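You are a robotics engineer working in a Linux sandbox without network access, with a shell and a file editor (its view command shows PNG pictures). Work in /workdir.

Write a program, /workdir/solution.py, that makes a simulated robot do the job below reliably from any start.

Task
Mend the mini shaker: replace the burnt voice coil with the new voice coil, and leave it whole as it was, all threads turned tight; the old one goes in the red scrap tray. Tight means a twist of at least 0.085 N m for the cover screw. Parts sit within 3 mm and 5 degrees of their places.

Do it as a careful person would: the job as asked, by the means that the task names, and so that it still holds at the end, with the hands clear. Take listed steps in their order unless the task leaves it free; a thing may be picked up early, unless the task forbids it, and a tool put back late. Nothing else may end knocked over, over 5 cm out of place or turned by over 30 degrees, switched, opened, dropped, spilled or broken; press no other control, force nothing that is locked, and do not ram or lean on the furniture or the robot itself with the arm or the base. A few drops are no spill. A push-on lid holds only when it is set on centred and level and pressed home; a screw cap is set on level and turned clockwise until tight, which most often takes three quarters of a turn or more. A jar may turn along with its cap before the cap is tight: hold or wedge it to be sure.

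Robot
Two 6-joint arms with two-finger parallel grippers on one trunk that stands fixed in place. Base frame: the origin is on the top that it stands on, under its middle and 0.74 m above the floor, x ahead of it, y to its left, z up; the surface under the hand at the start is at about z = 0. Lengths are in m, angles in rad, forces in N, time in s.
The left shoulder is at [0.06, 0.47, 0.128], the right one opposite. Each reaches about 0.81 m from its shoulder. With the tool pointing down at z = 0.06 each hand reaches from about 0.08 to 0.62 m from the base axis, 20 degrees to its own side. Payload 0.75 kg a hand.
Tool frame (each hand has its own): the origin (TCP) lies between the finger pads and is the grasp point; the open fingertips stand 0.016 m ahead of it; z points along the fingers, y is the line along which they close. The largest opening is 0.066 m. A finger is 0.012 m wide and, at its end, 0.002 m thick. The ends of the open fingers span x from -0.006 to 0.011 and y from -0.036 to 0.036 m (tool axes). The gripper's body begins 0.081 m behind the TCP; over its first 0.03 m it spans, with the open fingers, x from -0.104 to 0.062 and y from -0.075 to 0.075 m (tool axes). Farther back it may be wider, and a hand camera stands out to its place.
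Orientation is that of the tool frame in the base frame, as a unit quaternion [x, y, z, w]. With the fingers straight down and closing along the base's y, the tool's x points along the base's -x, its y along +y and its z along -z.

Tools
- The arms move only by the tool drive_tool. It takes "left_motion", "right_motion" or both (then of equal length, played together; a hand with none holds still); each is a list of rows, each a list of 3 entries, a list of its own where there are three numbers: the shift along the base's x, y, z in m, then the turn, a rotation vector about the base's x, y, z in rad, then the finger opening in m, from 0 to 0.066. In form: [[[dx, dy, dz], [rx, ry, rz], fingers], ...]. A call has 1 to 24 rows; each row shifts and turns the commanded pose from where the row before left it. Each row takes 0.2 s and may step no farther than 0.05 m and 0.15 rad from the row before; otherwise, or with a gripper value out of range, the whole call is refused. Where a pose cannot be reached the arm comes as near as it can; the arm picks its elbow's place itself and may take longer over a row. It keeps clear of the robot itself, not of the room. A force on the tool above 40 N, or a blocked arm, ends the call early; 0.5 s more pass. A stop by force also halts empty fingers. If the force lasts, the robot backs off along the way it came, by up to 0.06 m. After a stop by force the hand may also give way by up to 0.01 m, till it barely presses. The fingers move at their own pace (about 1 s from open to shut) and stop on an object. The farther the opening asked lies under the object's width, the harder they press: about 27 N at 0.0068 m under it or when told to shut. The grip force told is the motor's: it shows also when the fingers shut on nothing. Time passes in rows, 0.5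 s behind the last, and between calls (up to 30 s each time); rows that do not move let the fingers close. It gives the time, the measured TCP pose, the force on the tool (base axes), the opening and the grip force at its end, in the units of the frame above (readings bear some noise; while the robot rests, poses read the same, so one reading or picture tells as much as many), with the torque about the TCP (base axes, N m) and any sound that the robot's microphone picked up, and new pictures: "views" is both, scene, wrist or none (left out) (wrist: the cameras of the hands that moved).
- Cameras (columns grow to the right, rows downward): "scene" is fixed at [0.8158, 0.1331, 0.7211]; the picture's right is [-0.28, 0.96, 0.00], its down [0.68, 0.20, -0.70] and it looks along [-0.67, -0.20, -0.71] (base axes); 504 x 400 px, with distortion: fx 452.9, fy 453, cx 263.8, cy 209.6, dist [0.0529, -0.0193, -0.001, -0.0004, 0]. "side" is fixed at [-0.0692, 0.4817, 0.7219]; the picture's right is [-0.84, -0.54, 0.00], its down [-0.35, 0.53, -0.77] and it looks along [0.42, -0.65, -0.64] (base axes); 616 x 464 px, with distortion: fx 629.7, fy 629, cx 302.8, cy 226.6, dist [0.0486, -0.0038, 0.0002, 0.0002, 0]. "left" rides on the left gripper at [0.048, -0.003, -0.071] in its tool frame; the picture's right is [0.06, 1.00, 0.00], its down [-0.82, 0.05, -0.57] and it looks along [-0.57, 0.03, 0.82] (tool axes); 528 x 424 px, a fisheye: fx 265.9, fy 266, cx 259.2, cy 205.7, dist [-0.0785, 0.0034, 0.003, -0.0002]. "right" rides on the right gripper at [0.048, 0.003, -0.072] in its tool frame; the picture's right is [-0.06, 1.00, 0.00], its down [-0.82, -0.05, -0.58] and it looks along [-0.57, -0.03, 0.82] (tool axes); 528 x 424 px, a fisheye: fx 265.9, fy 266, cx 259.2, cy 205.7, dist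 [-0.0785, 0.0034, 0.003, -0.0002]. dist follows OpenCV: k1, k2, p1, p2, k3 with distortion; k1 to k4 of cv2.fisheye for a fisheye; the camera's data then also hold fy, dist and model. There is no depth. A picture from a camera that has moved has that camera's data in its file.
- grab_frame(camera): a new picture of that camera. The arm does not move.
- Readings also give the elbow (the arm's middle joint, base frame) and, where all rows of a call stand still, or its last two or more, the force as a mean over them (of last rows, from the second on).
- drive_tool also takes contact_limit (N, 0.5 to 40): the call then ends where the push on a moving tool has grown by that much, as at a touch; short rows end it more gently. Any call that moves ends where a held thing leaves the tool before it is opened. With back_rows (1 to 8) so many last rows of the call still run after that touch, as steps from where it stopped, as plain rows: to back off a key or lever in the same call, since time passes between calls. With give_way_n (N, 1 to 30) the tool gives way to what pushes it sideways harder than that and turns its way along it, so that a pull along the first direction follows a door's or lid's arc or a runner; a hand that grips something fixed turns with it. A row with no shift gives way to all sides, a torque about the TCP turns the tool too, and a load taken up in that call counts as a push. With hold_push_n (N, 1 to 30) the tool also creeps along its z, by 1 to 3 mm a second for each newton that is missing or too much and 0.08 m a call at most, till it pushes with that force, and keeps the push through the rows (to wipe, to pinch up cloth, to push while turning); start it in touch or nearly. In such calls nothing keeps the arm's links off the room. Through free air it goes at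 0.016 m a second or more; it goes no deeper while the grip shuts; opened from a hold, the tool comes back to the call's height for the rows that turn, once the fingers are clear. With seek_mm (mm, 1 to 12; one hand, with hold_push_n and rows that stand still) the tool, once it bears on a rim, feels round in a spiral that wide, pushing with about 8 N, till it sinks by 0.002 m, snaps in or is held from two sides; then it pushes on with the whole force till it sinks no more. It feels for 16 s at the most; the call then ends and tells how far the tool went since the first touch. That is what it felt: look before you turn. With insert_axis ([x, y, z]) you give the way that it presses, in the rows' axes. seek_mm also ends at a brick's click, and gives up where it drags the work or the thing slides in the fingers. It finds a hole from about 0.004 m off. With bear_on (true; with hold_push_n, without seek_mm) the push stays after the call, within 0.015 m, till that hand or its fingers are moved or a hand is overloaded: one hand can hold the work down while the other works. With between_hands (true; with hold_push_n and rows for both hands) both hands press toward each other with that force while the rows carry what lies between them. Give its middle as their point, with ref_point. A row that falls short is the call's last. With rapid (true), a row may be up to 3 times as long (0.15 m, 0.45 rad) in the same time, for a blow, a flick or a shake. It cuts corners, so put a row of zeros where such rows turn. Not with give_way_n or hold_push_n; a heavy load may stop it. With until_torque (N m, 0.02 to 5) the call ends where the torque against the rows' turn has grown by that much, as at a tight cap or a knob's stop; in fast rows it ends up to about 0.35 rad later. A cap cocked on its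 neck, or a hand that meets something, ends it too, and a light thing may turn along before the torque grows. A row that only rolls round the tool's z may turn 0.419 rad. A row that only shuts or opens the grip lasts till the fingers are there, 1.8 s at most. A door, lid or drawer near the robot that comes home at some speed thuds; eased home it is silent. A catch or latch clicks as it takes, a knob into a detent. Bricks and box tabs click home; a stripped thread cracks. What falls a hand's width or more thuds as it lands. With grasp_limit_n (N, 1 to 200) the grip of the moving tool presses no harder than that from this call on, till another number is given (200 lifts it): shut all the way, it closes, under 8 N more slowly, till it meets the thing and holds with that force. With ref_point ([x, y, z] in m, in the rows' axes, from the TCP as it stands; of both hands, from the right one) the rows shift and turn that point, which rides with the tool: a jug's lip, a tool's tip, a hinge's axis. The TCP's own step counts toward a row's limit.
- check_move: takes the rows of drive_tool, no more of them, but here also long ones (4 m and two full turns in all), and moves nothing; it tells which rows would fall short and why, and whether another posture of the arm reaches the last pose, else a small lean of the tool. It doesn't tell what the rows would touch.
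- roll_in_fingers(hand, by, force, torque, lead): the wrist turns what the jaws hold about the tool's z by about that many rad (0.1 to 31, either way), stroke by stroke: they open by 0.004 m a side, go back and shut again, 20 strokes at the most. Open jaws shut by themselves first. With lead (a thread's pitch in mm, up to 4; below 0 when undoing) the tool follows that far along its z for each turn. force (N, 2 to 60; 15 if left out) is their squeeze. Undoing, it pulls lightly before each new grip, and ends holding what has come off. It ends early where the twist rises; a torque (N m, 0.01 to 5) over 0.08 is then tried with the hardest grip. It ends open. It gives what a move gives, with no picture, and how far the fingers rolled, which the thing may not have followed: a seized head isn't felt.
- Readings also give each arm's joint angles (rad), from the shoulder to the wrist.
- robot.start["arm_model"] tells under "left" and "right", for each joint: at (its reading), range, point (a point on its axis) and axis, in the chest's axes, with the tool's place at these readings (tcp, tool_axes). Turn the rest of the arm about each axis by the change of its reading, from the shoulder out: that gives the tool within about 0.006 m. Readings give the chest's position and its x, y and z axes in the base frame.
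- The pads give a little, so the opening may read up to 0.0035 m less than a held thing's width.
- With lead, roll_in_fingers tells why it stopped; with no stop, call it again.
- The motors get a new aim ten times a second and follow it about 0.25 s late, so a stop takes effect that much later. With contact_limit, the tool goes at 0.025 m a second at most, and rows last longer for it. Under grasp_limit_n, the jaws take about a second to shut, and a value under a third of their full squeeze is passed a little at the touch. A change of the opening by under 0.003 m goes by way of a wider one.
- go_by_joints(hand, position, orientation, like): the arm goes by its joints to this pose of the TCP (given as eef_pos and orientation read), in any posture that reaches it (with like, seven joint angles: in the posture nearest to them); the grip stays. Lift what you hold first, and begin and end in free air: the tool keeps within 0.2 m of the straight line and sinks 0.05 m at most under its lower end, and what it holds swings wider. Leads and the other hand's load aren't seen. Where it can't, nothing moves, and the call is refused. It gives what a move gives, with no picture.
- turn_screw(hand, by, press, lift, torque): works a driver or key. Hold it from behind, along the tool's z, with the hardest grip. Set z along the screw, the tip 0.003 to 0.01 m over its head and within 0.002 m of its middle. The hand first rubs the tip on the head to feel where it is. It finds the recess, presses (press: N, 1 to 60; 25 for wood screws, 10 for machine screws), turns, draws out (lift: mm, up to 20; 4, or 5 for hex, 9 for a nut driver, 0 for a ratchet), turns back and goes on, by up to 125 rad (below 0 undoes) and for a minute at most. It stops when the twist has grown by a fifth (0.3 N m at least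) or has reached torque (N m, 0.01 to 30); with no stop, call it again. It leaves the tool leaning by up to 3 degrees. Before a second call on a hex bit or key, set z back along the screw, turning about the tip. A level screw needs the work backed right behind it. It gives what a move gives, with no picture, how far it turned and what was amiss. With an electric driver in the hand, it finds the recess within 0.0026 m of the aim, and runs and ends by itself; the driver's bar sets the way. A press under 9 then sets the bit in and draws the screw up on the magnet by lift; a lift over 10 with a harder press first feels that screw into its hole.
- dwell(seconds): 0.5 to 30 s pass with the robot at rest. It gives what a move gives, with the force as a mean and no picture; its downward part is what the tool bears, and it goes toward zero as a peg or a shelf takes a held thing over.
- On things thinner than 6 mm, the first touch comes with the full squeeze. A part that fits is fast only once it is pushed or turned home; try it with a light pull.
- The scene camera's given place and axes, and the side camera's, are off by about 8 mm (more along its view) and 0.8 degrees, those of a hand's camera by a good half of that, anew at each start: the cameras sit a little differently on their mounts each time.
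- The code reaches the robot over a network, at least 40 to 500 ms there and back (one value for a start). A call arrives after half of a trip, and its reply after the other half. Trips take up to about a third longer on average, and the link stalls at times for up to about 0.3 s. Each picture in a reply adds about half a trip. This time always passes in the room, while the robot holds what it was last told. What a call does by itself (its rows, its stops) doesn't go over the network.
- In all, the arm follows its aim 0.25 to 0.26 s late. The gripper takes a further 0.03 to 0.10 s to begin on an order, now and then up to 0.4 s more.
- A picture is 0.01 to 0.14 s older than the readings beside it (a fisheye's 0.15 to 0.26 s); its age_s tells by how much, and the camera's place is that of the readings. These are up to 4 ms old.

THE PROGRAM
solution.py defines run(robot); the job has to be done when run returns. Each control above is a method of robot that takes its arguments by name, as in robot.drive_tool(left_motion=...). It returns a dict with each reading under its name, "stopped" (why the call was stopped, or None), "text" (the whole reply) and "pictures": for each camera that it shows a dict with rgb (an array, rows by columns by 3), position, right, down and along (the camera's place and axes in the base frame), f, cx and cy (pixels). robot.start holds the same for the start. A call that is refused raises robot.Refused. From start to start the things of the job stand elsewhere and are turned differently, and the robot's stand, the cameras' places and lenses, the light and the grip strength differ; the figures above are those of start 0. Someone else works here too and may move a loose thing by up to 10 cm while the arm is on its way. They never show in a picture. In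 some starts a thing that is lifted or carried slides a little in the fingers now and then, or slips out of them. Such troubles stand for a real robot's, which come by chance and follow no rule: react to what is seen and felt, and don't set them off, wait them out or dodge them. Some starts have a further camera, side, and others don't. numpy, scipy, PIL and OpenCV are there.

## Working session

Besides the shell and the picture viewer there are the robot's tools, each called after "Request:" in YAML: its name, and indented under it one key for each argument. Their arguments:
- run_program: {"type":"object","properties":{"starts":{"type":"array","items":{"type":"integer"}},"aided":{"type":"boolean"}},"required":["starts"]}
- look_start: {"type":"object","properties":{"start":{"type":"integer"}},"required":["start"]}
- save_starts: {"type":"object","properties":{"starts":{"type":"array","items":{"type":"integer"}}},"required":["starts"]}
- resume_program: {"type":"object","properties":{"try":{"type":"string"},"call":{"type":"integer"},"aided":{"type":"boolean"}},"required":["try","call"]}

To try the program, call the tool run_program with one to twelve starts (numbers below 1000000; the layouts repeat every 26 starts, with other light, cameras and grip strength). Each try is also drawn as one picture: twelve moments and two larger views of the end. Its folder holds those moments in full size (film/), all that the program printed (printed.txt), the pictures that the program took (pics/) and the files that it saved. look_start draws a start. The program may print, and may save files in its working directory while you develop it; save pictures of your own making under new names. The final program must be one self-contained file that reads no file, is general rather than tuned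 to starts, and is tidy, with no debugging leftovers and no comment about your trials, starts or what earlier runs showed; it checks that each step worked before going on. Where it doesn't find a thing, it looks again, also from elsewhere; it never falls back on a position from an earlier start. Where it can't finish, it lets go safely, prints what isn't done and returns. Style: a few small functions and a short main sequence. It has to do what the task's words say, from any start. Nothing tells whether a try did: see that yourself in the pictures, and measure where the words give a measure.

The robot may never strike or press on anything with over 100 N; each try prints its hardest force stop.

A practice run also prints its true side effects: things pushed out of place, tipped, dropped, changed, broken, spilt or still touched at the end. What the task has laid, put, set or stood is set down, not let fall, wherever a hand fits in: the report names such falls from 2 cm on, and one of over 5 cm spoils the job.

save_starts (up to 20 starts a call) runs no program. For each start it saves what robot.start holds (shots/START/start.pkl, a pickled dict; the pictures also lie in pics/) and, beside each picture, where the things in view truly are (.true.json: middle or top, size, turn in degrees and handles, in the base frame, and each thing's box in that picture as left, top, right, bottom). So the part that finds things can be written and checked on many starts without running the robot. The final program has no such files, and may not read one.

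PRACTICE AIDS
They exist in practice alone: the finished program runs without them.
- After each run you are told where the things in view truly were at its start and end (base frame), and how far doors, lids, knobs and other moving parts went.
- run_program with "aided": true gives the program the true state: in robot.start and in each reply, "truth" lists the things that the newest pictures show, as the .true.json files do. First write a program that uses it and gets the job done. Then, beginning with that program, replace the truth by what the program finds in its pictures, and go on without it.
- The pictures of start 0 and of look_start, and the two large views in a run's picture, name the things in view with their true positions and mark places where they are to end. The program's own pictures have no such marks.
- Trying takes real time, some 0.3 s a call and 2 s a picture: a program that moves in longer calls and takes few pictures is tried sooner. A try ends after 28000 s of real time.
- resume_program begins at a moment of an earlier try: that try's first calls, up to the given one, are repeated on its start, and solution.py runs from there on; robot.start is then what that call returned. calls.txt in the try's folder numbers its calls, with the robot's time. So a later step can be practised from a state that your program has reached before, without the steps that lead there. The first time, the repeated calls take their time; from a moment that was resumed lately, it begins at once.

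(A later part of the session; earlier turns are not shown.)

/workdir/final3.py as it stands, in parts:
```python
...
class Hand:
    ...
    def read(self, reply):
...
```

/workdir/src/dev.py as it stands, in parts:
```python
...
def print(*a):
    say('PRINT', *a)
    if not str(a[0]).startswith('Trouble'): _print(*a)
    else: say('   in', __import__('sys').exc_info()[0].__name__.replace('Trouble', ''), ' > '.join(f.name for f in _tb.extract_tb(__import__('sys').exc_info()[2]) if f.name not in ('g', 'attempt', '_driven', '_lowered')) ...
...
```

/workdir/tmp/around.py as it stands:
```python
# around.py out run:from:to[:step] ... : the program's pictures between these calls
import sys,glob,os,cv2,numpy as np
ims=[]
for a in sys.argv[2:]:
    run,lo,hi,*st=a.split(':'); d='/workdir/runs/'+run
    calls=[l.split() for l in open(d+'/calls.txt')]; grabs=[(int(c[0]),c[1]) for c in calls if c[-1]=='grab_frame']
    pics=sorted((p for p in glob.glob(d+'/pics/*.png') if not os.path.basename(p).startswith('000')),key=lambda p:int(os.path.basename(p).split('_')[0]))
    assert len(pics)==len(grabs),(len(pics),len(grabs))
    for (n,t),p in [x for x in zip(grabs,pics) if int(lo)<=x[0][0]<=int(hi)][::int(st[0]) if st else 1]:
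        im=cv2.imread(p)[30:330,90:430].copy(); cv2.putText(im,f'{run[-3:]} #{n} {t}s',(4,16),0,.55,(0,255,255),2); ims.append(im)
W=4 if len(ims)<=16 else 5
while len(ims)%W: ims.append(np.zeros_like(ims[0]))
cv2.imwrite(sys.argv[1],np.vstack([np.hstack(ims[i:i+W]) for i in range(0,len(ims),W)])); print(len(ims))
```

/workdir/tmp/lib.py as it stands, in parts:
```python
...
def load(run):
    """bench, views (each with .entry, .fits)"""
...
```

Request:
run_program:
  starts: [208,209,212,214,216,219,221,222,225,226,228,230]
  aided: false

```text
start 208: the program ran to its end; ended at 1317 s after 848 calls; force stops 0; side effects: none; picture: runs/062_start208/film.png
truly, at the start (base frame, m): mini shaker body middle [0.27, -0.082, 0.038], turned -85.0 degrees; new voice coil middle [0.413, -0.189, 0.031], turned -14.0 degrees; flexure ring middle [0.27, -0.082, 0.072], turned -85.0 degrees; shaker cover middle [0.27, -0.082, 0.079], turned -85.0 degrees; cover screw middle [0.266, -0.038, 0.07], turned -85.0 degrees; cover screw middle [0.274, -0.126, 0.07], turned -85.0 degrees; burnt voice coil middle [0.27, -0.082, 0.074], turned -85.0 degrees; red scrap tray top [0.381, 0.163, 0.004], turned -81.0 degrees; red scrap tray middle [0.381, 0.163, 0.015], turned -81.0 degrees; shaker leaflet middle [0.581, -0.051, 0.133], turned -96.0 degrees; t-handle hex key middle [0.373, -0.444, 0.059], turned 6.0 degrees; spares board middle [0.349, -0.406, 0.02], turned -84.0 degrees; red shop towel middle [0.62, 0.306, 0.023], its own corners [[0.692, 0.294, 0.011], [0.677, 0.224, 0.001], [0.648, 0.249, 0.02], [0.576, 0.405, 0.001]], 21% lying open; blue shop towel middle [0.35, 0.438, 0.016], its own corners [[0.361, 0.476, 0.001], [0.429, 0.432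, 0.019], [0.403, 0.453, 0.019], [0.229, 0.484, 0.001]], 29% lying open; orange t-shirt middle [0.621, -0.427, 0.03], its own corners (two of the hem, then the upper outer ends) [[0.589, -0.438, 0.009], [0.614, -0.445, 0.001], [0.679, -0.513, 0.001], [0.594, -0.327, 0.002]], the middle of its top edge [0.664, -0.41, 0.002], 22% lying open
truly, at the end (base frame, m): mini shaker body middle [0.265, -0.08, 0.038], turned -89.0 degrees; new voice coil middle [0.266, -0.08, 0.074], turned 8.0 degrees; flexure ring middle [0.266, -0.079, 0.072], turned -88.0 degrees; shaker cover middle [0.265, -0.08, 0.079], turned -89.0 degrees; cover screw middle [0.264, -0.036, 0.07], turned 47.0 degrees; cover screw middle [0.266, -0.124, 0.07], turned 66.0 degrees; burnt voice coil middle [0.383, 0.163, 0.035], turned -55.0 degrees; red scrap tray top [0.382, 0.163, 0.004], turned -81.0 degrees; t-handle hex key middle [0.373, -0.443, 0.059], turned 6.0 degrees; spares board middle [0.349, -0.406, 0.02], turned -84.0 degrees; blue shop towel middle [0.35, 0.438, 0.016], its own corners [[0.361, 0.476, 0.001], [0.429, 0.432, 0.019], [0.403, 0.453, 0.019], [0.229, 0.484, 0.001]], 29% lying open; red plug middle [0.219, -0.572, 0.007], turned 90.0 degrees; yellow plug middle [0.219, -0.596, 0.007], turned 90.0 degrees; green plug middle [0.219, -0.62, 0.007], turned 90.0 degrees; blue plug middle [0.219, -0.64, 0.007], turned -90.0 degrees; white plug middle [0.219, -0.668, 0.007], turned 90.0 degrees
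The shaker is mended.

start 209: the program ran to its end; ended at 1380 s after 791 calls; force stops 0; side effects: none; picture: runs/062_start209/film.png
truly, at the start (base frame, m): mini shaker body middle [0.32, -0.047, 0.038], turned -74.0 degrees; new voice coil middle [0.219, -0.269, 0.031], turned -129.0 degrees; flexure ring middle [0.32, -0.047, 0.072], turned -74.0 degrees; shaker cover middle [0.32, -0.047, 0.079], turned -74.0 degrees; cover screw middle [0.309, -0.004, 0.07], turned -74.0 degrees; cover screw middle [0.332, -0.089, 0.07], turned -74.0 degrees; burnt voice coil middle [0.32, -0.047, 0.074], turned -74.0 degrees; red scrap tray top [0.416, 0.288, 0.004], turned -73.0 degrees; t-handle hex key middle [0.386, -0.364, 0.059], turned -23.0 degrees; red scrap tray middle [0.416, 0.288, 0.015], turned -73.0 degrees; spares board middle [0.383, -0.32, 0.02], turned -113.0 degrees; shaker leaflet middle [0.626, 0.029, 0.133], turned -90.0 degrees; blue shop towel middle [0.35, 0.488, 0.016], its own corners [[0.361, 0.526, 0.001], [0.429, 0.482, 0.019], [0.403, 0.503, 0.019], [0.229, 0.534, 0.001]], 29% lying open; red shop towel middle [0.62, 0.356, 0.023], its own corners [[0.692, 0.344, 0.011], [0.677, 0.274, 0.001], [0.648, 0.299, 0.02], [0.576, 0.455, 0.001]], 21% lying open
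truly, at the end (base frame, m): mini shaker body middle [0.322, -0.049, 0.038], turned -77.0 degrees; new voice coil middle [0.322, -0.049, 0.074], turned -127.0 degrees; flexure ring middle [0.322, -0.049, 0.072], turned -77.0 degrees; shaker cover middle [0.323, -0.048, 0.079], turned -77.0 degrees; cover screw middle [0.313, -0.006, 0.07], turned 108.0 degrees; cover screw middle [0.332, -0.092, 0.07], turned 106.0 degrees; burnt voice coil middle [0.419, 0.288, 0.035], turned -41.0 degrees; red scrap tray top [0.416, 0.288, 0.004], turned -73.0 degrees; t-handle hex key middle [0.386, -0.365, 0.059], turned -24.0 degrees; red plug middle [0.219, -0.522, 0.007], turned 90.0 degrees; yellow plug middle [0.219, -0.546, 0.007], turned 90.0 degrees; blue shop towel middle [0.35, 0.488, 0.016], its own corners [[0.361, 0.526, 0.001], [0.429, 0.482, 0.019], [0.403, 0.503, 0.019], [0.229, 0.534, 0.001]], 29% lying open; green plug middle [0.219, -0.57, 0.007], turned 90.0 degrees; blue plug middle [0.219, -0.59, 0.007], turned -90.0 degrees; spares board middle [0.383, -0.32, 0.02], turned -113.0 degrees; white plug middle [0.219, -0.618, 0.007], turned 90.0 degrees
Trouble: the left hand was stopped in row 5 (left hand): the held thing left the tool; the commanded pose is now the measured one.
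The shaker is mended.

start 212: the program ran to its end; ended at 1159 s after 732 calls; force stops 0; side effects: none; picture: runs/062_start212/film.png
truly, at the start (base frame, m): mini shaker body middle [0.286, -0.109, 0.038], turned -123.0 degrees; new voice coil middle [0.375, -0.261, 0.031], turned -23.0 degrees; flexure ring middle [0.286, -0.109, 0.072], turned -123.0 degrees; shaker cover middle [0.286, -0.109, 0.079], turned -123.0 degrees; cover screw middle [0.31, -0.072, 0.07], turned -123.0 degrees; cover screw middle [0.262, -0.146, 0.07], turned -123.0 degrees; burnt voice coil middle [0.286, -0.109, 0.074], turned -123.0 degrees; red scrap tray top [0.365, 0.165, 0.004], turned -121.0 degrees; red scrap tray middle [0.365, 0.165, 0.015], turned -121.0 degrees; t-handle hex key middle [0.376, -0.423, 0.059], turned 14.0 degrees; shaker leaflet middle [0.587, -0.033, 0.133], turned -82.0 degrees; spares board middle [0.347, -0.389, 0.02], turned -76.0 degrees; red shop towel middle [0.62, 0.306, 0.023], its own corners [[0.692, 0.294, 0.011], [0.677, 0.224, 0.001], [0.648, 0.249, 0.02], [0.576, 0.406, 0.001]], 21% lying open; blue shop towel middle [0.35, 0.438, 0.016], its own corners [[0.361, 0.476, 0.001], [0.429, 0.433, 0.019], [0.403, 0.454, 0.019], [0.228, 0.484, 0.001]], 29% lying open; orange t-shirt middle [0.621, -0.427, 0.03], its own corners (two of the hem, then the upper outer ends) [[0.589, -0.438, 0.009], [0.615, -0.445, 0.001], [0.679, -0.513, 0.001], [0.594, -0.327, 0.002]], the middle of its top edge [0.665, -0.41, 0.002], 22% lying open
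truly, at the end (base frame, m): mini shaker body middle [0.287, -0.108, 0.038], turned -123.0 degrees; new voice coil middle [0.287, -0.108, 0.074], turned 2.0 degrees; flexure ring middle [0.287, -0.108, 0.072], turned -124.0 degrees; shaker cover middle [0.287, -0.107, 0.079], turned -123.0 degrees; cover screw middle [0.311, -0.071, 0.07], turned -32.0 degrees; cover screw middle [0.263, -0.145, 0.07], turned 54.0 degrees; burnt voice coil middle [0.369, 0.162, 0.035], turned -96.0 degrees; red scrap tray top [0.365, 0.165, 0.004], turned -121.0 degrees; t-handle hex key middle [0.375, -0.424, 0.059], turned 13.0 degrees; blue shop towel middle [0.35, 0.438, 0.016], its own corners [[0.361, 0.476, 0.001], [0.429, 0.433, 0.019], [0.403, 0.454, 0.019], [0.228, 0.484, 0.001]], 29% lying open; spares board middle [0.348, -0.389, 0.02], turned -76.0 degrees; red plug middle [0.219, -0.572, 0.007], turned 90.0 degrees; yellow plug middle [0.219, -0.596, 0.007], turned 90.0 degrees; green plug middle [0.219, -0.62, 0.007], turned 90.0 degrees; blue plug middle [0.219, -0.64, 0.007], turned -90.0 degrees; white plug middle [0.219, -0.668, 0.007], turned 90.0 degrees
The shaker is mended.

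start 214: the program ran to its end; ended at 1820 s after 1075 calls; force stops 0; side effects: none; picture: runs/062_start214/film.png
truly, at the start (base frame, m): mini shaker body middle [0.383, -0.185, 0.038], turned -87.0 degrees; new voice coil middle [0.206, -0.325, 0.012], turned 98.0 degrees; flexure ring middle [0.383, -0.185, 0.072], turned -87.0 degrees; shaker cover middle [0.383, -0.185, 0.079], turned -87.0 degrees; cover screw middle [0.38, -0.141, 0.07], turned -87.0 degrees; cover screw middle [0.385, -0.229, 0.07], turned -87.0 degrees; burnt voice coil middle [0.383, -0.185, 0.074], turned -87.0 degrees; red scrap tray top [0.327, 0.002, 0.004], turned 112.0 degrees; t-handle hex key middle [0.37, -0.405, 0.059], turned 0.0 degrees; red scrap tray middle [0.327, 0.002, 0.015], turned 112.0 degrees; spares board middle [0.35, -0.365, 0.02], turned -90.0 degrees; shaker leaflet middle [0.601, -0.088, 0.133], turned -90.0 degrees; red lead middle [0.462, -0.571, 0.003]; red plug middle [0.219, -0.572, 0.007], turned 90.0 degrees; yellow lead middle [0.462, -0.595, 0.003]; yellow plug middle [0.219, -0.596, 0.007], turned 90.0 degrees
truly, at the end (base frame, m): mini shaker body middle [0.381, -0.186, 0.038], turned -87.0 degrees; new voice coil middle [0.381, -0.186, 0.074], turned -141.0 degrees; flexure ring middle [0.381, -0.186, 0.072], turned -87.0 degrees; shaker cover middle [0.381, -0.186, 0.079], turned -87.0 degrees; cover screw middle [0.379, -0.142, 0.07], turned 32.0 degrees; cover screw middle [0.383, -0.23, 0.07], turned -134.0 degrees; burnt voice coil middle [0.328, 0.002, 0.035], turned -71.0 degrees; red scrap tray top [0.327, 0.002, 0.004], turned 112.0 degrees; t-handle hex key middle [0.368, -0.405, 0.059], turned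 -2.0 degrees; blue shop towel middle [0.35, 0.438, 0.016], its own corners [[0.361, 0.476, 0.001], [0.429, 0.432, 0.019], [0.403, 0.453, 0.019], [0.229, 0.484, 0.001]], 29% lying open; spares board middle [0.35, -0.365, 0.02], turned -90.0 degrees; red plug middle [0.219, -0.572, 0.007], turned 90.0 degrees; yellow plug middle [0.219, -0.596, 0.007], turned 90.0 degrees; green plug middle [0.219, -0.62, 0.007], turned 90.0 degrees; blue plug middle [0.219, -0.64, 0.007], turned -90.0 degrees; white plug middle [0.219, -0.668, 0.007], turned 90.0 degrees
Trouble: a cover screw won't come out.
Trouble: a cover screw won't come out.
The shaker is mended.

start 216: the program ran to its end; ended at 1117 s after 748 calls; force stops 0; side effects: none; picture: runs/062_start216/film.png
truly, at the start (base frame, m): mini shaker body middle [0.33, -0.09, 0.038], turned -58.0 degrees; new voice coil middle [0.356, -0.283, 0.039], turned 172.0 degrees; flexure ring middle [0.33, -0.09, 0.072], turned -58.0 degrees; shaker cover middle [0.33, -0.09, 0.079], turned -58.0 degrees; cover screw middle [0.307, -0.053, 0.07], turned -58.0 degrees; cover screw middle [0.354, -0.127, 0.07], turned -58.0 degrees; burnt voice coil middle [0.33, -0.09, 0.074], turned -58.0 degrees; red scrap tray top [0.258, 0.074, 0.004], turned -177.0 degrees; red scrap tray middle [0.258, 0.074, 0.015], turned -177.0 degrees; shaker leaflet middle [0.548, -0.024, 0.133], turned -92.0 degrees; t-handle hex key middle [0.343, -0.394, 0.059], turned -6.0 degrees; spares board middle [0.328, -0.352, 0.02], turned -96.0 degrees; orange t-shirt middle [0.571, -0.377, 0.03], its own corners (two of the hem, then the upper outer ends) [[0.539, -0.388, 0.009], [0.564, -0.395, 0.001], [0.629, -0.463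, 0.001], [0.544, -0.277, 0.002]], the middle of its top edge [0.614, -0.36, 0.002], 22% lying open; red shop towel middle [0.57, 0.356, 0.023], its own corners [[0.642, 0.344, 0.011], [0.627, 0.274, 0.001], [0.598, 0.299, 0.02], [0.526, 0.455, 0.001]], 21% lying open; red lead middle [0.412, -0.521, 0.003]; red plug middle [0.169, -0.522, 0.007], turned 90.0 degrees
truly, at the end (base frame, m): mini shaker body middle [0.326, -0.095, 0.038], turned -59.0 degrees; new voice coil middle [0.326, -0.095, 0.074], turned -164.0 degrees; shaker cover middle [0.327, -0.095, 0.079], turned -60.0 degrees; cover screw middle [0.304, -0.057, 0.07], turned 107.0 degrees; cover screw middle [0.349, -0.133, 0.07], turned 106.0 degrees; burnt voice coil middle [0.257, 0.078, 0.035], turned -44.0 degrees; red scrap tray top [0.258, 0.074, 0.004], turned -177.0 degrees; t-handle hex key middle [0.343, -0.395, 0.059], turned -6.0 degrees; blue shop towel middle [0.3, 0.488, 0.016], its own corners [[0.311, 0.526, 0.001], [0.379, 0.483, 0.019], [0.353, 0.503, 0.019], [0.179, 0.534, 0.001]], 29% lying open; red plug middle [0.169, -0.522, 0.007], turned 90.0 degrees; spares board middle [0.327, -0.353, 0.02], turned -96.0 degrees; yellow plug middle [0.169, -0.546, 0.007], turned 90.0 degrees; green plug middle [0.169, -0.57, 0.007], turned 90.0 degrees; blue plug middle [0.169, -0.59, 0.007], turned -90.0 degrees; white plug middle [0.169, -0.618, 0.007], turned 90.0 degrees; red lead middle [0.412, -0.521, 0.003]
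Trouble: the cover has slipped in the fingers.
The shaker is mended.

start 219: the program ran to its end; ended at 1491 s after 875 calls; force stops 0; side effects: none; picture: runs/062_start219/film.png
truly, at the start (base frame, m): mini shaker body middle [0.318, 0.073, 0.038], turned -94.0 degrees; new voice coil middle [0.385, -0.199, 0.039], turned 164.0 degrees; flexure ring middle [0.318, 0.073, 0.072], turned -94.0 degrees; shaker cover middle [0.318, 0.073, 0.079], turned -94.0 degrees; cover screw middle [0.321, 0.117, 0.07], turned -94.0 degrees; cover screw middle [0.316, 0.029, 0.07], turned -94.0 degrees; burnt voice coil middle [0.318, 0.073, 0.074], turned -94.0 degrees; red scrap tray top [0.3, 0.374, 0.004], turned -97.0 degrees; red scrap tray middle [0.3, 0.374, 0.015], turned -97.0 degrees; shaker leaflet middle [0.548, 0.001, 0.133], turned -91.0 degrees; t-handle hex key middle [0.305, -0.265, 0.059], turned -38.0 degrees; spares board middle [0.314, -0.221, 0.02], turned -128.0 degrees; blue shop towel middle [0.3, 0.538, 0.016], its own corners [[0.311, 0.576, 0.001], [0.379, 0.533, 0.019], [0.353, 0.553, 0.019], [0.179, 0.584, 0.001]], 29% lying open; red shop towel middle [0.57, 0.406, 0.023], its own corners [[0.642, 0.394, 0.011], [0.627, 0.324, 0.001], [0.599, 0.349, 0.02], [0.526, 0.505, 0.001]], 21% lying open
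truly, at the end (base frame, m): mini shaker body middle [0.315, 0.077, 0.038], turned -92.0 degrees; new voice coil middle [0.315, 0.078, 0.074], turned 55.0 degrees; flexure ring middle [0.315, 0.077, 0.072], turned -92.0 degrees; shaker cover middle [0.315, 0.077, 0.079], turned -92.0 degrees; cover screw middle [0.316, 0.121, 0.07], turned -32.0 degrees; cover screw middle [0.313, 0.033, 0.07], turned -132.0 degrees; burnt voice coil middle [0.303, 0.373, 0.035], turned -60.0 degrees; red scrap tray top [0.3, 0.374, 0.004], turned -97.0 degrees; t-handle hex key middle [0.304, -0.265, 0.059], turned -36.0 degrees; red plug middle [0.169, -0.472, 0.007], turned 90.0 degrees; yellow plug middle [0.169, -0.496, 0.007], turned 90.0 degrees; red scrap tray middle [0.3, 0.374, 0.015], turned -97.0 degrees; green plug middle [0.169, -0.52, 0.007], turned 90.0 degrees; blue plug middle [0.169, -0.54, 0.007], turned -90.0 degrees; white plug middle [0.169, -0.568, 0.007], turned 90.0 degrees; blue shop towel middle [0.3, 0.538, 0.016], its own corners [[0.311, 0.576, 0.001], [0.379, 0.533, 0.019], [0.353, 0.553, 0.019], [0.179, 0.584, 0.001]], 29% lying open
Trouble: the left hand was stopped in row 14 (left hand): the held thing left the tool; the commanded pose is now the measured one.
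The shaker is mended.

start 221: the program ran to its end; ended at 1193 s after 779 calls; force stops 0; side effects: none; picture: runs/062_start221/film.png
truly, at the start (base frame, m): mini shaker body middle [0.204, -0.058, 0.038], turned -49.0 degrees; new voice coil middle [0.335, 0.005, 0.031], turned -169.0 degrees; flexure ring middle [0.204, -0.058, 0.072], turned -49.0 degrees; shaker cover middle [0.204, -0.058, 0.079], turned -49.0 degrees; cover screw middle [0.175, -0.024, 0.07], turned -49.0 degrees; cover screw middle [0.232, -0.091, 0.07], turned -49.0 degrees; burnt voice coil middle [0.204, -0.058, 0.074], turned -49.0 degrees; red scrap tray top [0.358, 0.337, 0.004], turned -105.0 degrees; t-handle hex key middle [0.378, -0.318, 0.059], turned 15.0 degrees; spares board middle [0.348, -0.285, 0.02], turned -75.0 degrees; red scrap tray middle [0.358, 0.337, 0.015], turned -105.0 degrees; shaker leaflet middle [0.557, 0.048, 0.133], turned -94.0 degrees; orange t-shirt middle [0.571, -0.327, 0.03], its own corners (two of the hem, then the upper outer ends) [[0.539, -0.338, 0.009], [0.565, -0.345, 0.001], [0.629, -0.413, 0.001], [0.544, -0.227, 0.002]], the middle of its top edge [0.614, -0.31, 0.002], 22% lying open; red lead middle [0.412, -0.471, 0.003]; red plug middle [0.169, -0.472, 0.007], turned 90.0 degrees; yellow lead middle [0.412, -0.494, 0.003]
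truly, at the end (base frame, m): mini shaker body middle [0.202, -0.059, 0.038], turned -50.0 degrees; new voice coil middle [0.203, -0.059, 0.074], turned 118.0 degrees; flexure ring middle [0.202, -0.059, 0.072], turned -50.0 degrees; shaker cover middle [0.202, -0.059, 0.079], turned -49.0 degrees; cover screw middle [0.174, -0.026, 0.07], turned 44.0 degrees; cover screw middle [0.231, -0.093, 0.07], turned -3.0 degrees; burnt voice coil middle [0.359, 0.337, 0.035], turned -4.0 degrees; red scrap tray top [0.358, 0.337, 0.004], turned -105.0 degrees; t-handle hex key middle [0.379, -0.319, 0.059], turned 15.0 degrees; red plug middle [0.169, -0.472, 0.007], turned 90.0 degrees; yellow plug middle [0.169, -0.496, 0.007], turned 90.0 degrees; green plug middle [0.169, -0.52, 0.007], turned 90.0 degrees; blue plug middle [0.169, -0.54, 0.007], turned -90.0 degrees; blue shop towel middle [0.3, 0.538, 0.016], its own corners [[0.311, 0.576, 0.001], [0.379, 0.533, 0.019], [0.353, 0.553, 0.019], [0.179, 0.584, 0.001]], 29% lying open; red scrap tray middle [0.358, 0.337, 0.015], turned -105.0 degrees; white plug middle [0.169, -0.568, 0.007], turned 90.0 degrees
The shaker is mended.

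start 222: the program ran to its end; ended at 1445 s after 824 calls; force stops 0; side effects: none; picture: runs/062_start222/film.png
truly, at the start (base frame, m): mini shaker body middle [0.292, 0.062, 0.038], turned -55.0 degrees; new voice coil middle [0.304, -0.184, 0.031], turned 146.0 degrees; flexure ring middle [0.292, 0.062, 0.072], turned -55.0 degrees; shaker cover middle [0.292, 0.062, 0.079], turned -55.0 degrees; cover screw middle [0.267, 0.098, 0.07], turned -55.0 degrees; cover screw middle [0.318, 0.026, 0.07], turned -55.0 degrees; burnt voice coil middle [0.292, 0.062, 0.074], turned -55.0 degrees; red scrap tray top [0.353, 0.246, 0.004], turned -86.0 degrees; red scrap tray middle [0.353, 0.246, 0.015], turned -86.0 degrees; shaker leaflet middle [0.591, -0.053, 0.133], turned -84.0 degrees; blue shop towel middle [0.35, 0.438, 0.016], its own corners [[0.361, 0.476, 0.001], [0.429, 0.432, 0.019], [0.403, 0.453, 0.019], [0.229, 0.484, 0.001]], 29% lying open; red shop towel middle [0.62, 0.306, 0.023], its own corners [[0.692, 0.294, 0.011], [0.677, 0.224, 0.001], [0.648, 0.249, 0.02], [0.576, 0.405, 0.001]], 21% lying open; t-handle hex key middle [0.359, -0.421, 0.059], turned 17.0 degrees; spares board middle [0.329, -0.388, 0.02], turned -73.0 degrees
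truly, at the end (base frame, m): mini shaker body middle [0.292, 0.062, 0.038], turned -55.0 degrees; new voice coil middle [0.292, 0.063, 0.074], turned 113.0 degrees; flexure ring middle [0.292, 0.062, 0.072], turned -56.0 degrees; shaker cover middle [0.293, 0.062, 0.079], turned -55.0 degrees; cover screw middle [0.267, 0.098, 0.07], turned -56.0 degrees; cover screw middle [0.318, 0.026, 0.07], turned -8.0 degrees; burnt voice coil middle [0.355, 0.244, 0.035], turned -31.0 degrees; red scrap tray top [0.353, 0.245, 0.004], turned -86.0 degrees; t-handle hex key middle [0.359, -0.422, 0.059], turned 16.0 degrees; spares board middle [0.328, -0.389, 0.02], turned -74.0 degrees; blue shop towel middle [0.35, 0.438, 0.016], its own corners [[0.361, 0.476, 0.001], [0.429, 0.432, 0.019], [0.403, 0.453, 0.019], [0.229, 0.484, 0.001]], 29% lying open; red plug middle [0.219, -0.572, 0.007], turned 90.0 degrees; yellow plug middle [0.219, -0.596, 0.007], turned 90.0 degrees; red scrap tray middle [0.353, 0.245, 0.015], turned -86.0 degrees; green plug middle [0.219, -0.62, 0.007], turned 90.0 degrees; blue plug middle [0.219, -0.64, 0.007], turned -90.0 degrees
The shaker is mended.

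start 225: the program ran to its end; ended at 1232 s after 808 calls; force stops 0; side effects: none; picture: runs/062_start225/film.png
truly, at the start (base frame, m): mini shaker body middle [0.291, -0.087, 0.038], turned -93.0 degrees; new voice coil middle [0.433, -0.319, 0.031], turned 120.0 degrees; flexure ring middle [0.291, -0.087, 0.072], turned -93.0 degrees; shaker cover middle [0.291, -0.087, 0.079], turned -93.0 degrees; cover screw middle [0.293, -0.043, 0.07], turned -93.0 degrees; cover screw middle [0.289, -0.131, 0.07], turned -93.0 degrees; burnt voice coil middle [0.291, -0.087, 0.074], turned -93.0 degrees; red scrap tray top [0.378, 0.216, 0.004], turned -95.0 degrees; red scrap tray middle [0.378, 0.216, 0.015], turned -95.0 degrees; t-handle hex key middle [0.336, -0.439, 0.059], turned -13.0 degrees; spares board middle [0.326, -0.395, 0.02], turned -103.0 degrees; shaker leaflet middle [0.584, -0.004, 0.133], turned -85.0 degrees; blue shop towel middle [0.35, 0.438, 0.016], its own corners [[0.361, 0.476, 0.001], [0.429, 0.432, 0.019], [0.403, 0.453, 0.019], [0.229, 0.484, 0.001]], 29% lying open; red shop towel middle [0.62, 0.306, 0.023], its own corners [[0.692, 0.294, 0.011], [0.677, 0.224, 0.001], [0.648, 0.249, 0.02], [0.576, 0.405, 0.001]], 21% lying open; orange t-shirt middle [0.621, -0.427, 0.03], its own corners (two of the hem, then the upper outer ends) [[0.589, -0.438, 0.009], [0.614, -0.445, 0.001], [0.679, -0.513, 0.001], [0.594, -0.327, 0.002]], the middle of its top edge [0.664, -0.41, 0.002], 22% lying open
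truly, at the end (base frame, m): mini shaker body middle [0.29, -0.092, 0.038], turned -95.0 degrees; new voice coil middle [0.29, -0.093, 0.074], turned 163.0 degrees; flexure ring middle [0.29, -0.093, 0.072], turned -96.0 degrees; shaker cover middle [0.29, -0.092, 0.079], turned -95.0 degrees; cover screw middle [0.294, -0.049, 0.07], turned 58.0 degrees; cover screw middle [0.286, -0.136, 0.07], turned 69.0 degrees; burnt voice coil middle [0.382, 0.215, 0.035], turned -58.0 degrees; red scrap tray top [0.378, 0.216, 0.004], turned -95.0 degrees; t-handle hex key middle [0.337, -0.439, 0.059], turned -12.0 degrees; spares board middle [0.327, -0.396, 0.02], turned -103.0 degrees; blue shop towel middle [0.35, 0.438, 0.016], its own corners [[0.361, 0.476, 0.001], [0.429, 0.432, 0.019], [0.403, 0.453, 0.019], [0.229, 0.484, 0.001]], 29% lying open; red plug middle [0.219, -0.572, 0.007], turned 90.0 degrees; yellow plug middle [0.219, -0.596, 0.007], turned 90.0 degrees; green plug middle [0.219, -0.62, 0.007], turned 90.0 degrees; blue plug middle [0.219, -0.64, 0.007], turned -90.0 degrees; white plug middle [0.219, -0.668, 0.007], turned 90.0 degrees
The shaker is mended.

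start 226: the program ran to its end; ended at 1221 s after 794 calls; force stops 0; side effects: none; picture: runs/062_start226/film.png
truly, at the start (base frame, m): mini shaker body middle [0.394, -0.131, 0.038], turned -113.0 degrees; new voice coil middle [0.276, 0.032, 0.031], turned 0.0 degrees; flexure ring middle [0.394, -0.131, 0.072], turned -113.0 degrees; shaker cover middle [0.394, -0.131, 0.079], turned -113.0 degrees; cover screw middle [0.412, -0.09, 0.07], turned -113.0 degrees; cover screw middle [0.377, -0.171, 0.07], turned -113.0 degrees; burnt voice coil middle [0.394, -0.131, 0.074], turned -113.0 degrees; red scrap tray top [0.39, 0.211, 0.004], turned -91.0 degrees; t-handle hex key middle [0.401, -0.367, 0.059], turned 5.0 degrees; spares board middle [0.377, -0.329, 0.02], turned -85.0 degrees; red scrap tray middle [0.39, 0.211, 0.015], turned -91.0 degrees; shaker leaflet middle [0.603, -0.033, 0.133], turned -87.0 degrees; orange t-shirt middle [0.621, -0.427, 0.03], its own corners (two of the hem, then the upper outer ends) [[0.589, -0.438, 0.009], [0.615, -0.445, 0.001], [0.679, -0.513, 0.001], [0.594, -0.327, 0.002]], the middle of its top edge [0.665, -0.41, 0.002], 22% lying open; red shop towel middle [0.62, 0.306, 0.023], its own corners [[0.692, 0.294, 0.011], [0.677, 0.224, 0.001], [0.648, 0.249, 0.02], [0.576, 0.406, 0.001]], 21% lying open; blue shop towel middle [0.35, 0.438, 0.016], its own corners [[0.361, 0.476, 0.001], [0.429, 0.433, 0.019], [0.403, 0.454, 0.019], [0.228, 0.484, 0.001]], 29% lying open; red lead middle [0.462, -0.57, 0.003]
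truly, at the end (base frame, m): mini shaker body middle [0.392, -0.133, 0.038], turned -112.0 degrees; new voice coil middle [0.392, -0.133, 0.074], turned -22.0 degrees; flexure ring middle [0.391, -0.134, 0.072], turned -113.0 degrees; shaker cover middle [0.391, -0.133, 0.079], turned -112.0 degrees; cover screw middle [0.408, -0.092, 0.07], turned -45.0 degrees; cover screw middle [0.375, -0.174, 0.07], turned -32.0 degrees; burnt voice coil middle [0.393, 0.211, 0.035], turned -43.0 degrees; red scrap tray top [0.39, 0.211, 0.004], turned -91.0 degrees; t-handle hex key middle [0.399, -0.368, 0.059], turned 4.0 degrees; blue shop towel middle [0.35, 0.438, 0.016], its own corners [[0.361, 0.476, 0.001], [0.429, 0.433, 0.019], [0.403, 0.454, 0.019], [0.228, 0.484, 0.001]], 29% lying open; red plug middle [0.219, -0.572, 0.007], turned 90.0 degrees; spares board middle [0.377, -0.33, 0.02], turned -85.0 degrees; yellow plug middle [0.219, -0.596, 0.007], turned 90.0 degrees; green plug middle [0.219, -0.62, 0.007], turned 90.0 degrees; blue plug middle [0.219, -0.64, 0.007], turned -90.0 degrees; white plug middle [0.219, -0.668, 0.007], turned 90.0 degrees
The shaker is mended.

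start 228: the program ran to its end; ended at 1698 s after 952 calls; force stops 0; side effects: none; picture: runs/062_start228/film.png
truly, at the start (base frame, m): mini shaker body middle [0.279, -0.042, 0.038], turned -117.0 degrees; new voice coil middle [0.296, -0.345, 0.039], turned 61.0 degrees; flexure ring middle [0.279, -0.042, 0.072], turned -117.0 degrees; shaker cover middle [0.279, -0.042, 0.079], turned -117.0 degrees; cover screw middle [0.299, -0.003, 0.07], turned -117.0 degrees; cover screw middle [0.259, -0.081, 0.07], turned -117.0 degrees; burnt voice coil middle [0.279, -0.042, 0.074], turned -117.0 degrees; red scrap tray top [0.352, 0.203, 0.004], turned -115.0 degrees; red scrap tray middle [0.352, 0.203, 0.015], turned -115.0 degrees; t-handle hex key middle [0.37, -0.405, 0.059], turned 0.0 degrees; spares board middle [0.35, -0.365, 0.02], turned -90.0 degrees; shaker leaflet middle [0.617, -0.054, 0.133], turned -91.0 degrees; blue shop towel middle [0.35, 0.438, 0.016], its own corners [[0.361, 0.476, 0.001], [0.429, 0.432, 0.019], [0.403, 0.453, 0.019], [0.229, 0.484, 0.001]], 29% lying open; red shop towel middle [0.62, 0.306, 0.023], its own corners [[0.692, 0.294, 0.011], [0.677, 0.224, 0.001], [0.648, 0.249, 0.02], [0.576, 0.405, 0.001]], 21% lying open
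truly, at the end (base frame, m): mini shaker body middle [0.279, -0.043, 0.038], turned -116.0 degrees; new voice coil middle [0.28, -0.042, 0.074], turned 98.0 degrees; shaker cover middle [0.279, -0.043, 0.079], turned -116.0 degrees; cover screw middle [0.299, -0.003, 0.07], turned 11.0 degrees; cover screw middle [0.26, -0.082, 0.07], turned 10.0 degrees; burnt voice coil middle [0.353, 0.202, 0.035], turned -91.0 degrees; red scrap tray top [0.352, 0.202, 0.004], turned -115.0 degrees; t-handle hex key middle [0.37, -0.405, 0.059], turned 1.0 degrees; spares board middle [0.35, -0.365, 0.02], turned -90.0 degrees; blue shop towel middle [0.35, 0.438, 0.016], its own corners [[0.361, 0.476, 0.001], [0.429, 0.432, 0.019], [0.403, 0.453, 0.019], [0.229, 0.484, 0.001]], 29% lying open; red plug middle [0.219, -0.572, 0.007], turned 90.0 degrees; yellow plug middle [0.219, -0.596, 0.007], turned 90.0 degrees; green plug middle [0.219, -0.62, 0.007], turned 90.0 degrees; blue plug middle [0.219, -0.64, 0.007], turned -90.0 degrees; red scrap tray middle [0.352, 0.202, 0.015], turned -115.0 degrees; white plug middle [0.219, -0.668, 0.007], turned 90.0 degrees
The shaker is mended.

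start 230: the program ran to its end; ended at 1163 s after 752 calls; force stops 0; side effects: none; picture: runs/062_start230/film.png
truly, at the start (base frame, m): mini shaker body middle [0.216, -0.008, 0.038], turned -49.0 degrees; new voice coil middle [0.171, -0.324, 0.031], turned -127.0 degrees; flexure ring middle [0.216, -0.008, 0.072], turned -49.0 degrees; shaker cover middle [0.216, -0.008, 0.079], turned -49.0 degrees; cover screw middle [0.187, 0.025, 0.07], turned -49.0 degrees; cover screw middle [0.245, -0.041, 0.07], turned -49.0 degrees; burnt voice coil middle [0.216, -0.008, 0.074], turned -49.0 degrees; red scrap tray top [0.361, 0.217, 0.004], turned -81.0 degrees; red scrap tray middle [0.361, 0.217, 0.015], turned -81.0 degrees; shaker leaflet middle [0.56, -0.092, 0.133], turned -91.0 degrees; t-handle hex key middle [0.352, -0.364, 0.059], turned -13.0 degrees; spares board middle [0.342, -0.32, 0.02], turned -103.0 degrees; blue shop towel middle [0.3, 0.438, 0.016], its own corners [[0.311, 0.476, 0.001], [0.379, 0.433, 0.019], [0.353, 0.453, 0.019], [0.179, 0.484, 0.001]], 29% lying open; red shop towel middle [0.57, 0.306, 0.023], its own corners [[0.642, 0.294, 0.011], [0.627, 0.224, 0.001], [0.598, 0.249, 0.02], [0.526, 0.405, 0.001]], 21% lying open; orange t-shirt middle [0.571, -0.427, 0.03], its own corners (two of the hem, then the upper outer ends) [[0.539, -0.438, 0.009], [0.564, -0.445, 0.001], [0.629, -0.513, 0.001], [0.544, -0.327, 0.002]], the middle of its top edge [0.614, -0.41, 0.002], 22% lying open
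truly, at the end (base frame, m): mini shaker body middle [0.216, -0.01, 0.038], turned -51.0 degrees; new voice coil middle [0.216, -0.01, 0.074], turned 116.0 degrees; flexure ring middle [0.217, -0.01, 0.072], turned -51.0 degrees; shaker cover middle [0.216, -0.01, 0.079], turned -51.0 degrees; cover screw middle [0.188, 0.025, 0.07], turned -17.0 degrees; cover screw middle [0.243, -0.044, 0.07], turned 117.0 degrees; burnt voice coil middle [0.363, 0.216, 0.035], turned -23.0 degrees; red scrap tray top [0.361, 0.217, 0.004], turned -81.0 degrees; t-handle hex key middle [0.352, -0.364, 0.059], turned -13.0 degrees; blue shop towel middle [0.3, 0.438, 0.016], its own corners [[0.311, 0.476, 0.001], [0.379, 0.433, 0.019], [0.353, 0.453, 0.019], [0.179, 0.484, 0.001]], 29% lying open; spares board middle [0.341, -0.321, 0.02], turned -103.0 degrees; red plug middle [0.169, -0.572, 0.007], turned 90.0 degrees; yellow plug middle [0.169, -0.596, 0.007], turned 90.0 degrees; green plug middle [0.169, -0.62, 0.007], turned 90.0 degrees; blue plug middle [0.169, -0.64, 0.007], turned -90.0 degrees; red scrap tray middle [0.361, 0.217, 0.015], turned -81.0 degrees
The shaker is mended.
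```

```bash
cd /workdir; cmp solution.py final3.py; python3 tmp/around.py tmp/c214.png 062_start214:50:560:3; python3 - <<'E'
import glob,os
for s in (209,216,219,228):
    d=f'/workdir/runs/062_start{s}'
    print(s,len(glob.glob(d+'/pics/*.png')),[l.strip() for l in open(d+'/calls.txt') if 'go_by_joints' in l][:12])
E
```

```text
25
209 130 ['1 2.1 s go_by_joints', '2 4.1 s go_by_joints', '79 165.3 s go_by_joints', '573 1002.1 s go_by_joints', '790 1375.2 s go_by_joints']
216 130 ['1 1.7 s go_by_joints', '2 4.0 s go_by_joints', '232 391.7 s go_by_joints', '747 1114.4 s go_by_joints']
219 148 ['1 2.8 s go_by_joints', '2 4.3 s go_by_joints', '228 431.0 s go_by_joints', '657 1120.6 s go_by_joints', '873 1483.7 s go_by_joints']
228 137 ['1 2.0 s go_by_joints', '2 4.1 s go_by_joints', '549 989.2 s go_by_joints', '951 1694.6 s go_by_joints']
```

View /workdir/tmp/c214.png

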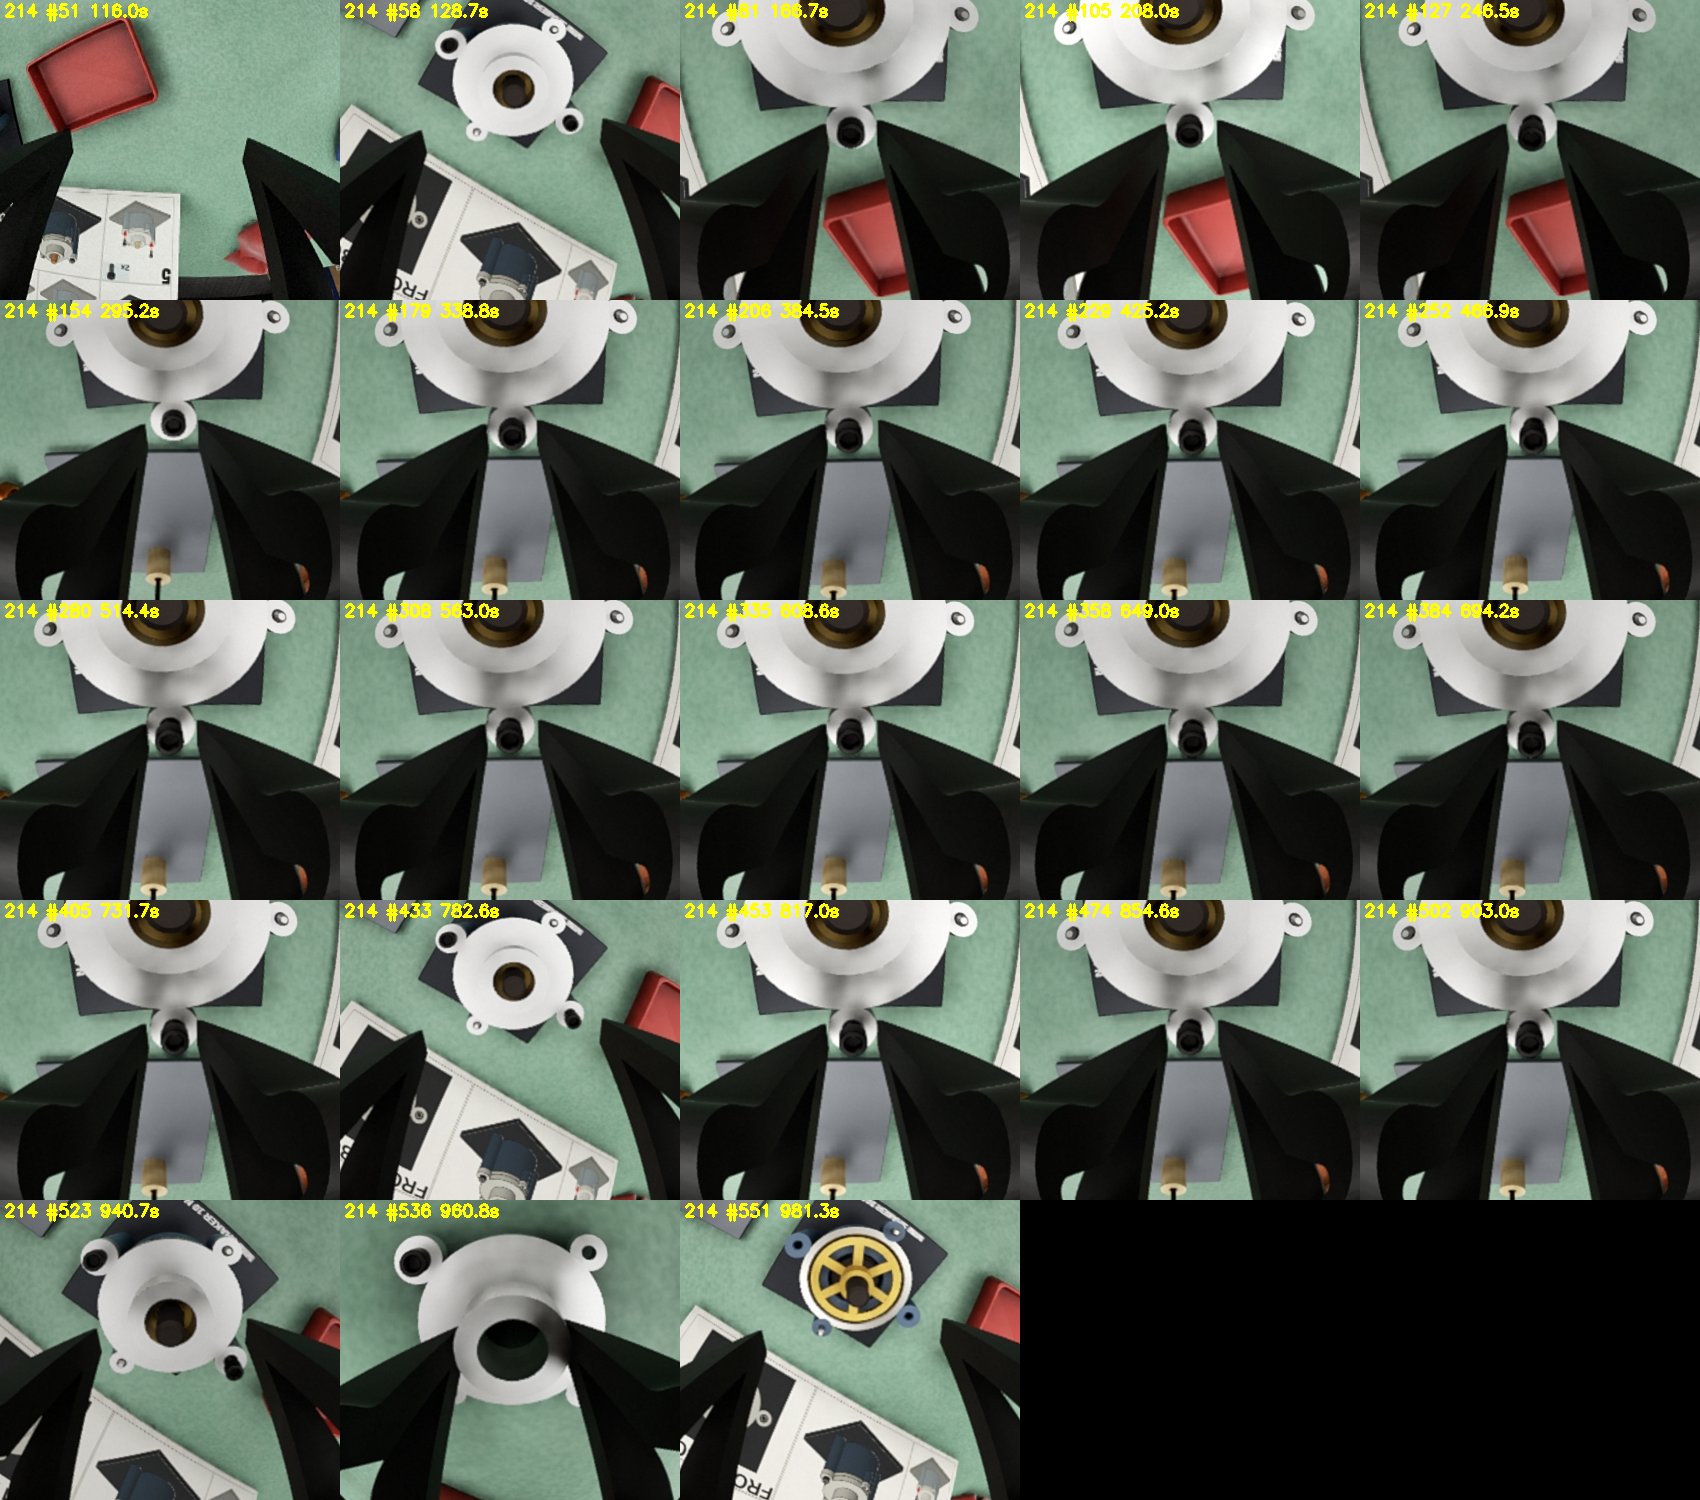

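```bash
cd /workdir; python3 - <<'E'
import pickle,glob,re,numpy as np
G=[]
for d in sorted(glob.glob('runs/05[6-8]_start*')):
    by={e['n']:e for e in pickle.load(open(d+'/log.pkl','rb')) if 'reply' in e}
    lines=open(d+'/say.txt').read().split('\n')
    for i,l in enumerate(lines):
        m=re.match(r'\[(\d+) \d+\] gauge cover screw -> (\S+)',l)
        if not m: continue
        F=[re.search(r'fit cover screw (\S+) at \[(.*?)\]',x) for x in lines[i-3:i]]
        if not all(F): continue
        sh=np.array([float(f[1]) for f in F]); P=np.array([[float(v) for v in f[2].split()] for f in F])
        h=float(m[2])*1e3+P[:,2]-P[sh.argmax(),2]
        T=[t for t in by[int(m[1])]['reply'].get('truth',[]) if t['name']=='cover screw' and 'centre' in t]
        if not T: continue
        t=min(T,key=lambda t:np.hypot(*(np.array(t['centre'][:2])*1e3-P[0,:2])))
        if np.hypot(*(np.array(t['centre'][:2])*1e3-P[0,:2]))>35: continue
        zs=P[:,2]; G.append((sh,h,t['centre'][2]*1e3-70.2,d[-12:],zs))
print(len(G))
for bonus in (0,10,20,30,40,60,100):
    E=np.array([g[1][np.argmax(g[0]+bonus*g[1]/1e3)]-g[2] for g in G]); print(bonus,'low',(E<-1.7).sum(),'high',(E>1.7).sum())
print([(g[0].tolist(),g[1].round(1).tolist(),round(g[2],1),g[3]) for g in G if g[1].max()-g[2]>1.7][:12])
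import cv2,os
ims=[]
for s,lo,hi in ((216,0,0),(228,0,0)):
    d=f'runs/062_start{s}'; grabs=[int(l.split()[0]) for l in open(d+'/calls.txt') if l.split()[-1]=='grab_frame']
    pics=sorted((p for p in glob.glob(d+'/pics/*.png') if not os.path.basename(p).startswith('000')),key=lambda p:int(os.path.basename(p).split('_')[0]))
    print(s,[(n) for n in grabs if 200<n<500])
E
python3 tmp/around.py tmp/d.png 062_start216:205:240:2 062_start216:390:470:2 062_start228:380:480:3
```

```text
1016
0 low 35 high 0
10 low 17 high 0
20 low 6 high 0
30 low 4 high 0
40 low 3 high 0
60 low 1 high 0
100 low 1 high 0
[]
216 [205, 217, 220, 229, 234, 236, 239, 251, 255, 257, 265, 268, 271, 274, 281, 285, 287, 295, 298, 302, 305, 307, 315, 318, 320, 329, 332, 336, 339, 342, 344, 351, 355, 357, 374, 377, 381, 384, 387, 389, 396, 400, 402, 424, 427, 431, 434, 437, 439, 446, 450, 452, 470, 473, 476, 481, 489, 495]
228 [204, 211, 219, 229, 231, 239, 243, 245, 252, 255, 258, 260, 267, 271, 273, 281, 284, 289, 292, 294, 303, 306, 308, 315, 318, 323, 326, 329, 331, 338, 342, 344, 368, 371, 375, 378, 381, 383, 390, 394, 396, 420, 423, 427, 430, 433, 435, 442, 446, 448, 464, 467, 469, 474, 483, 493]
20
```

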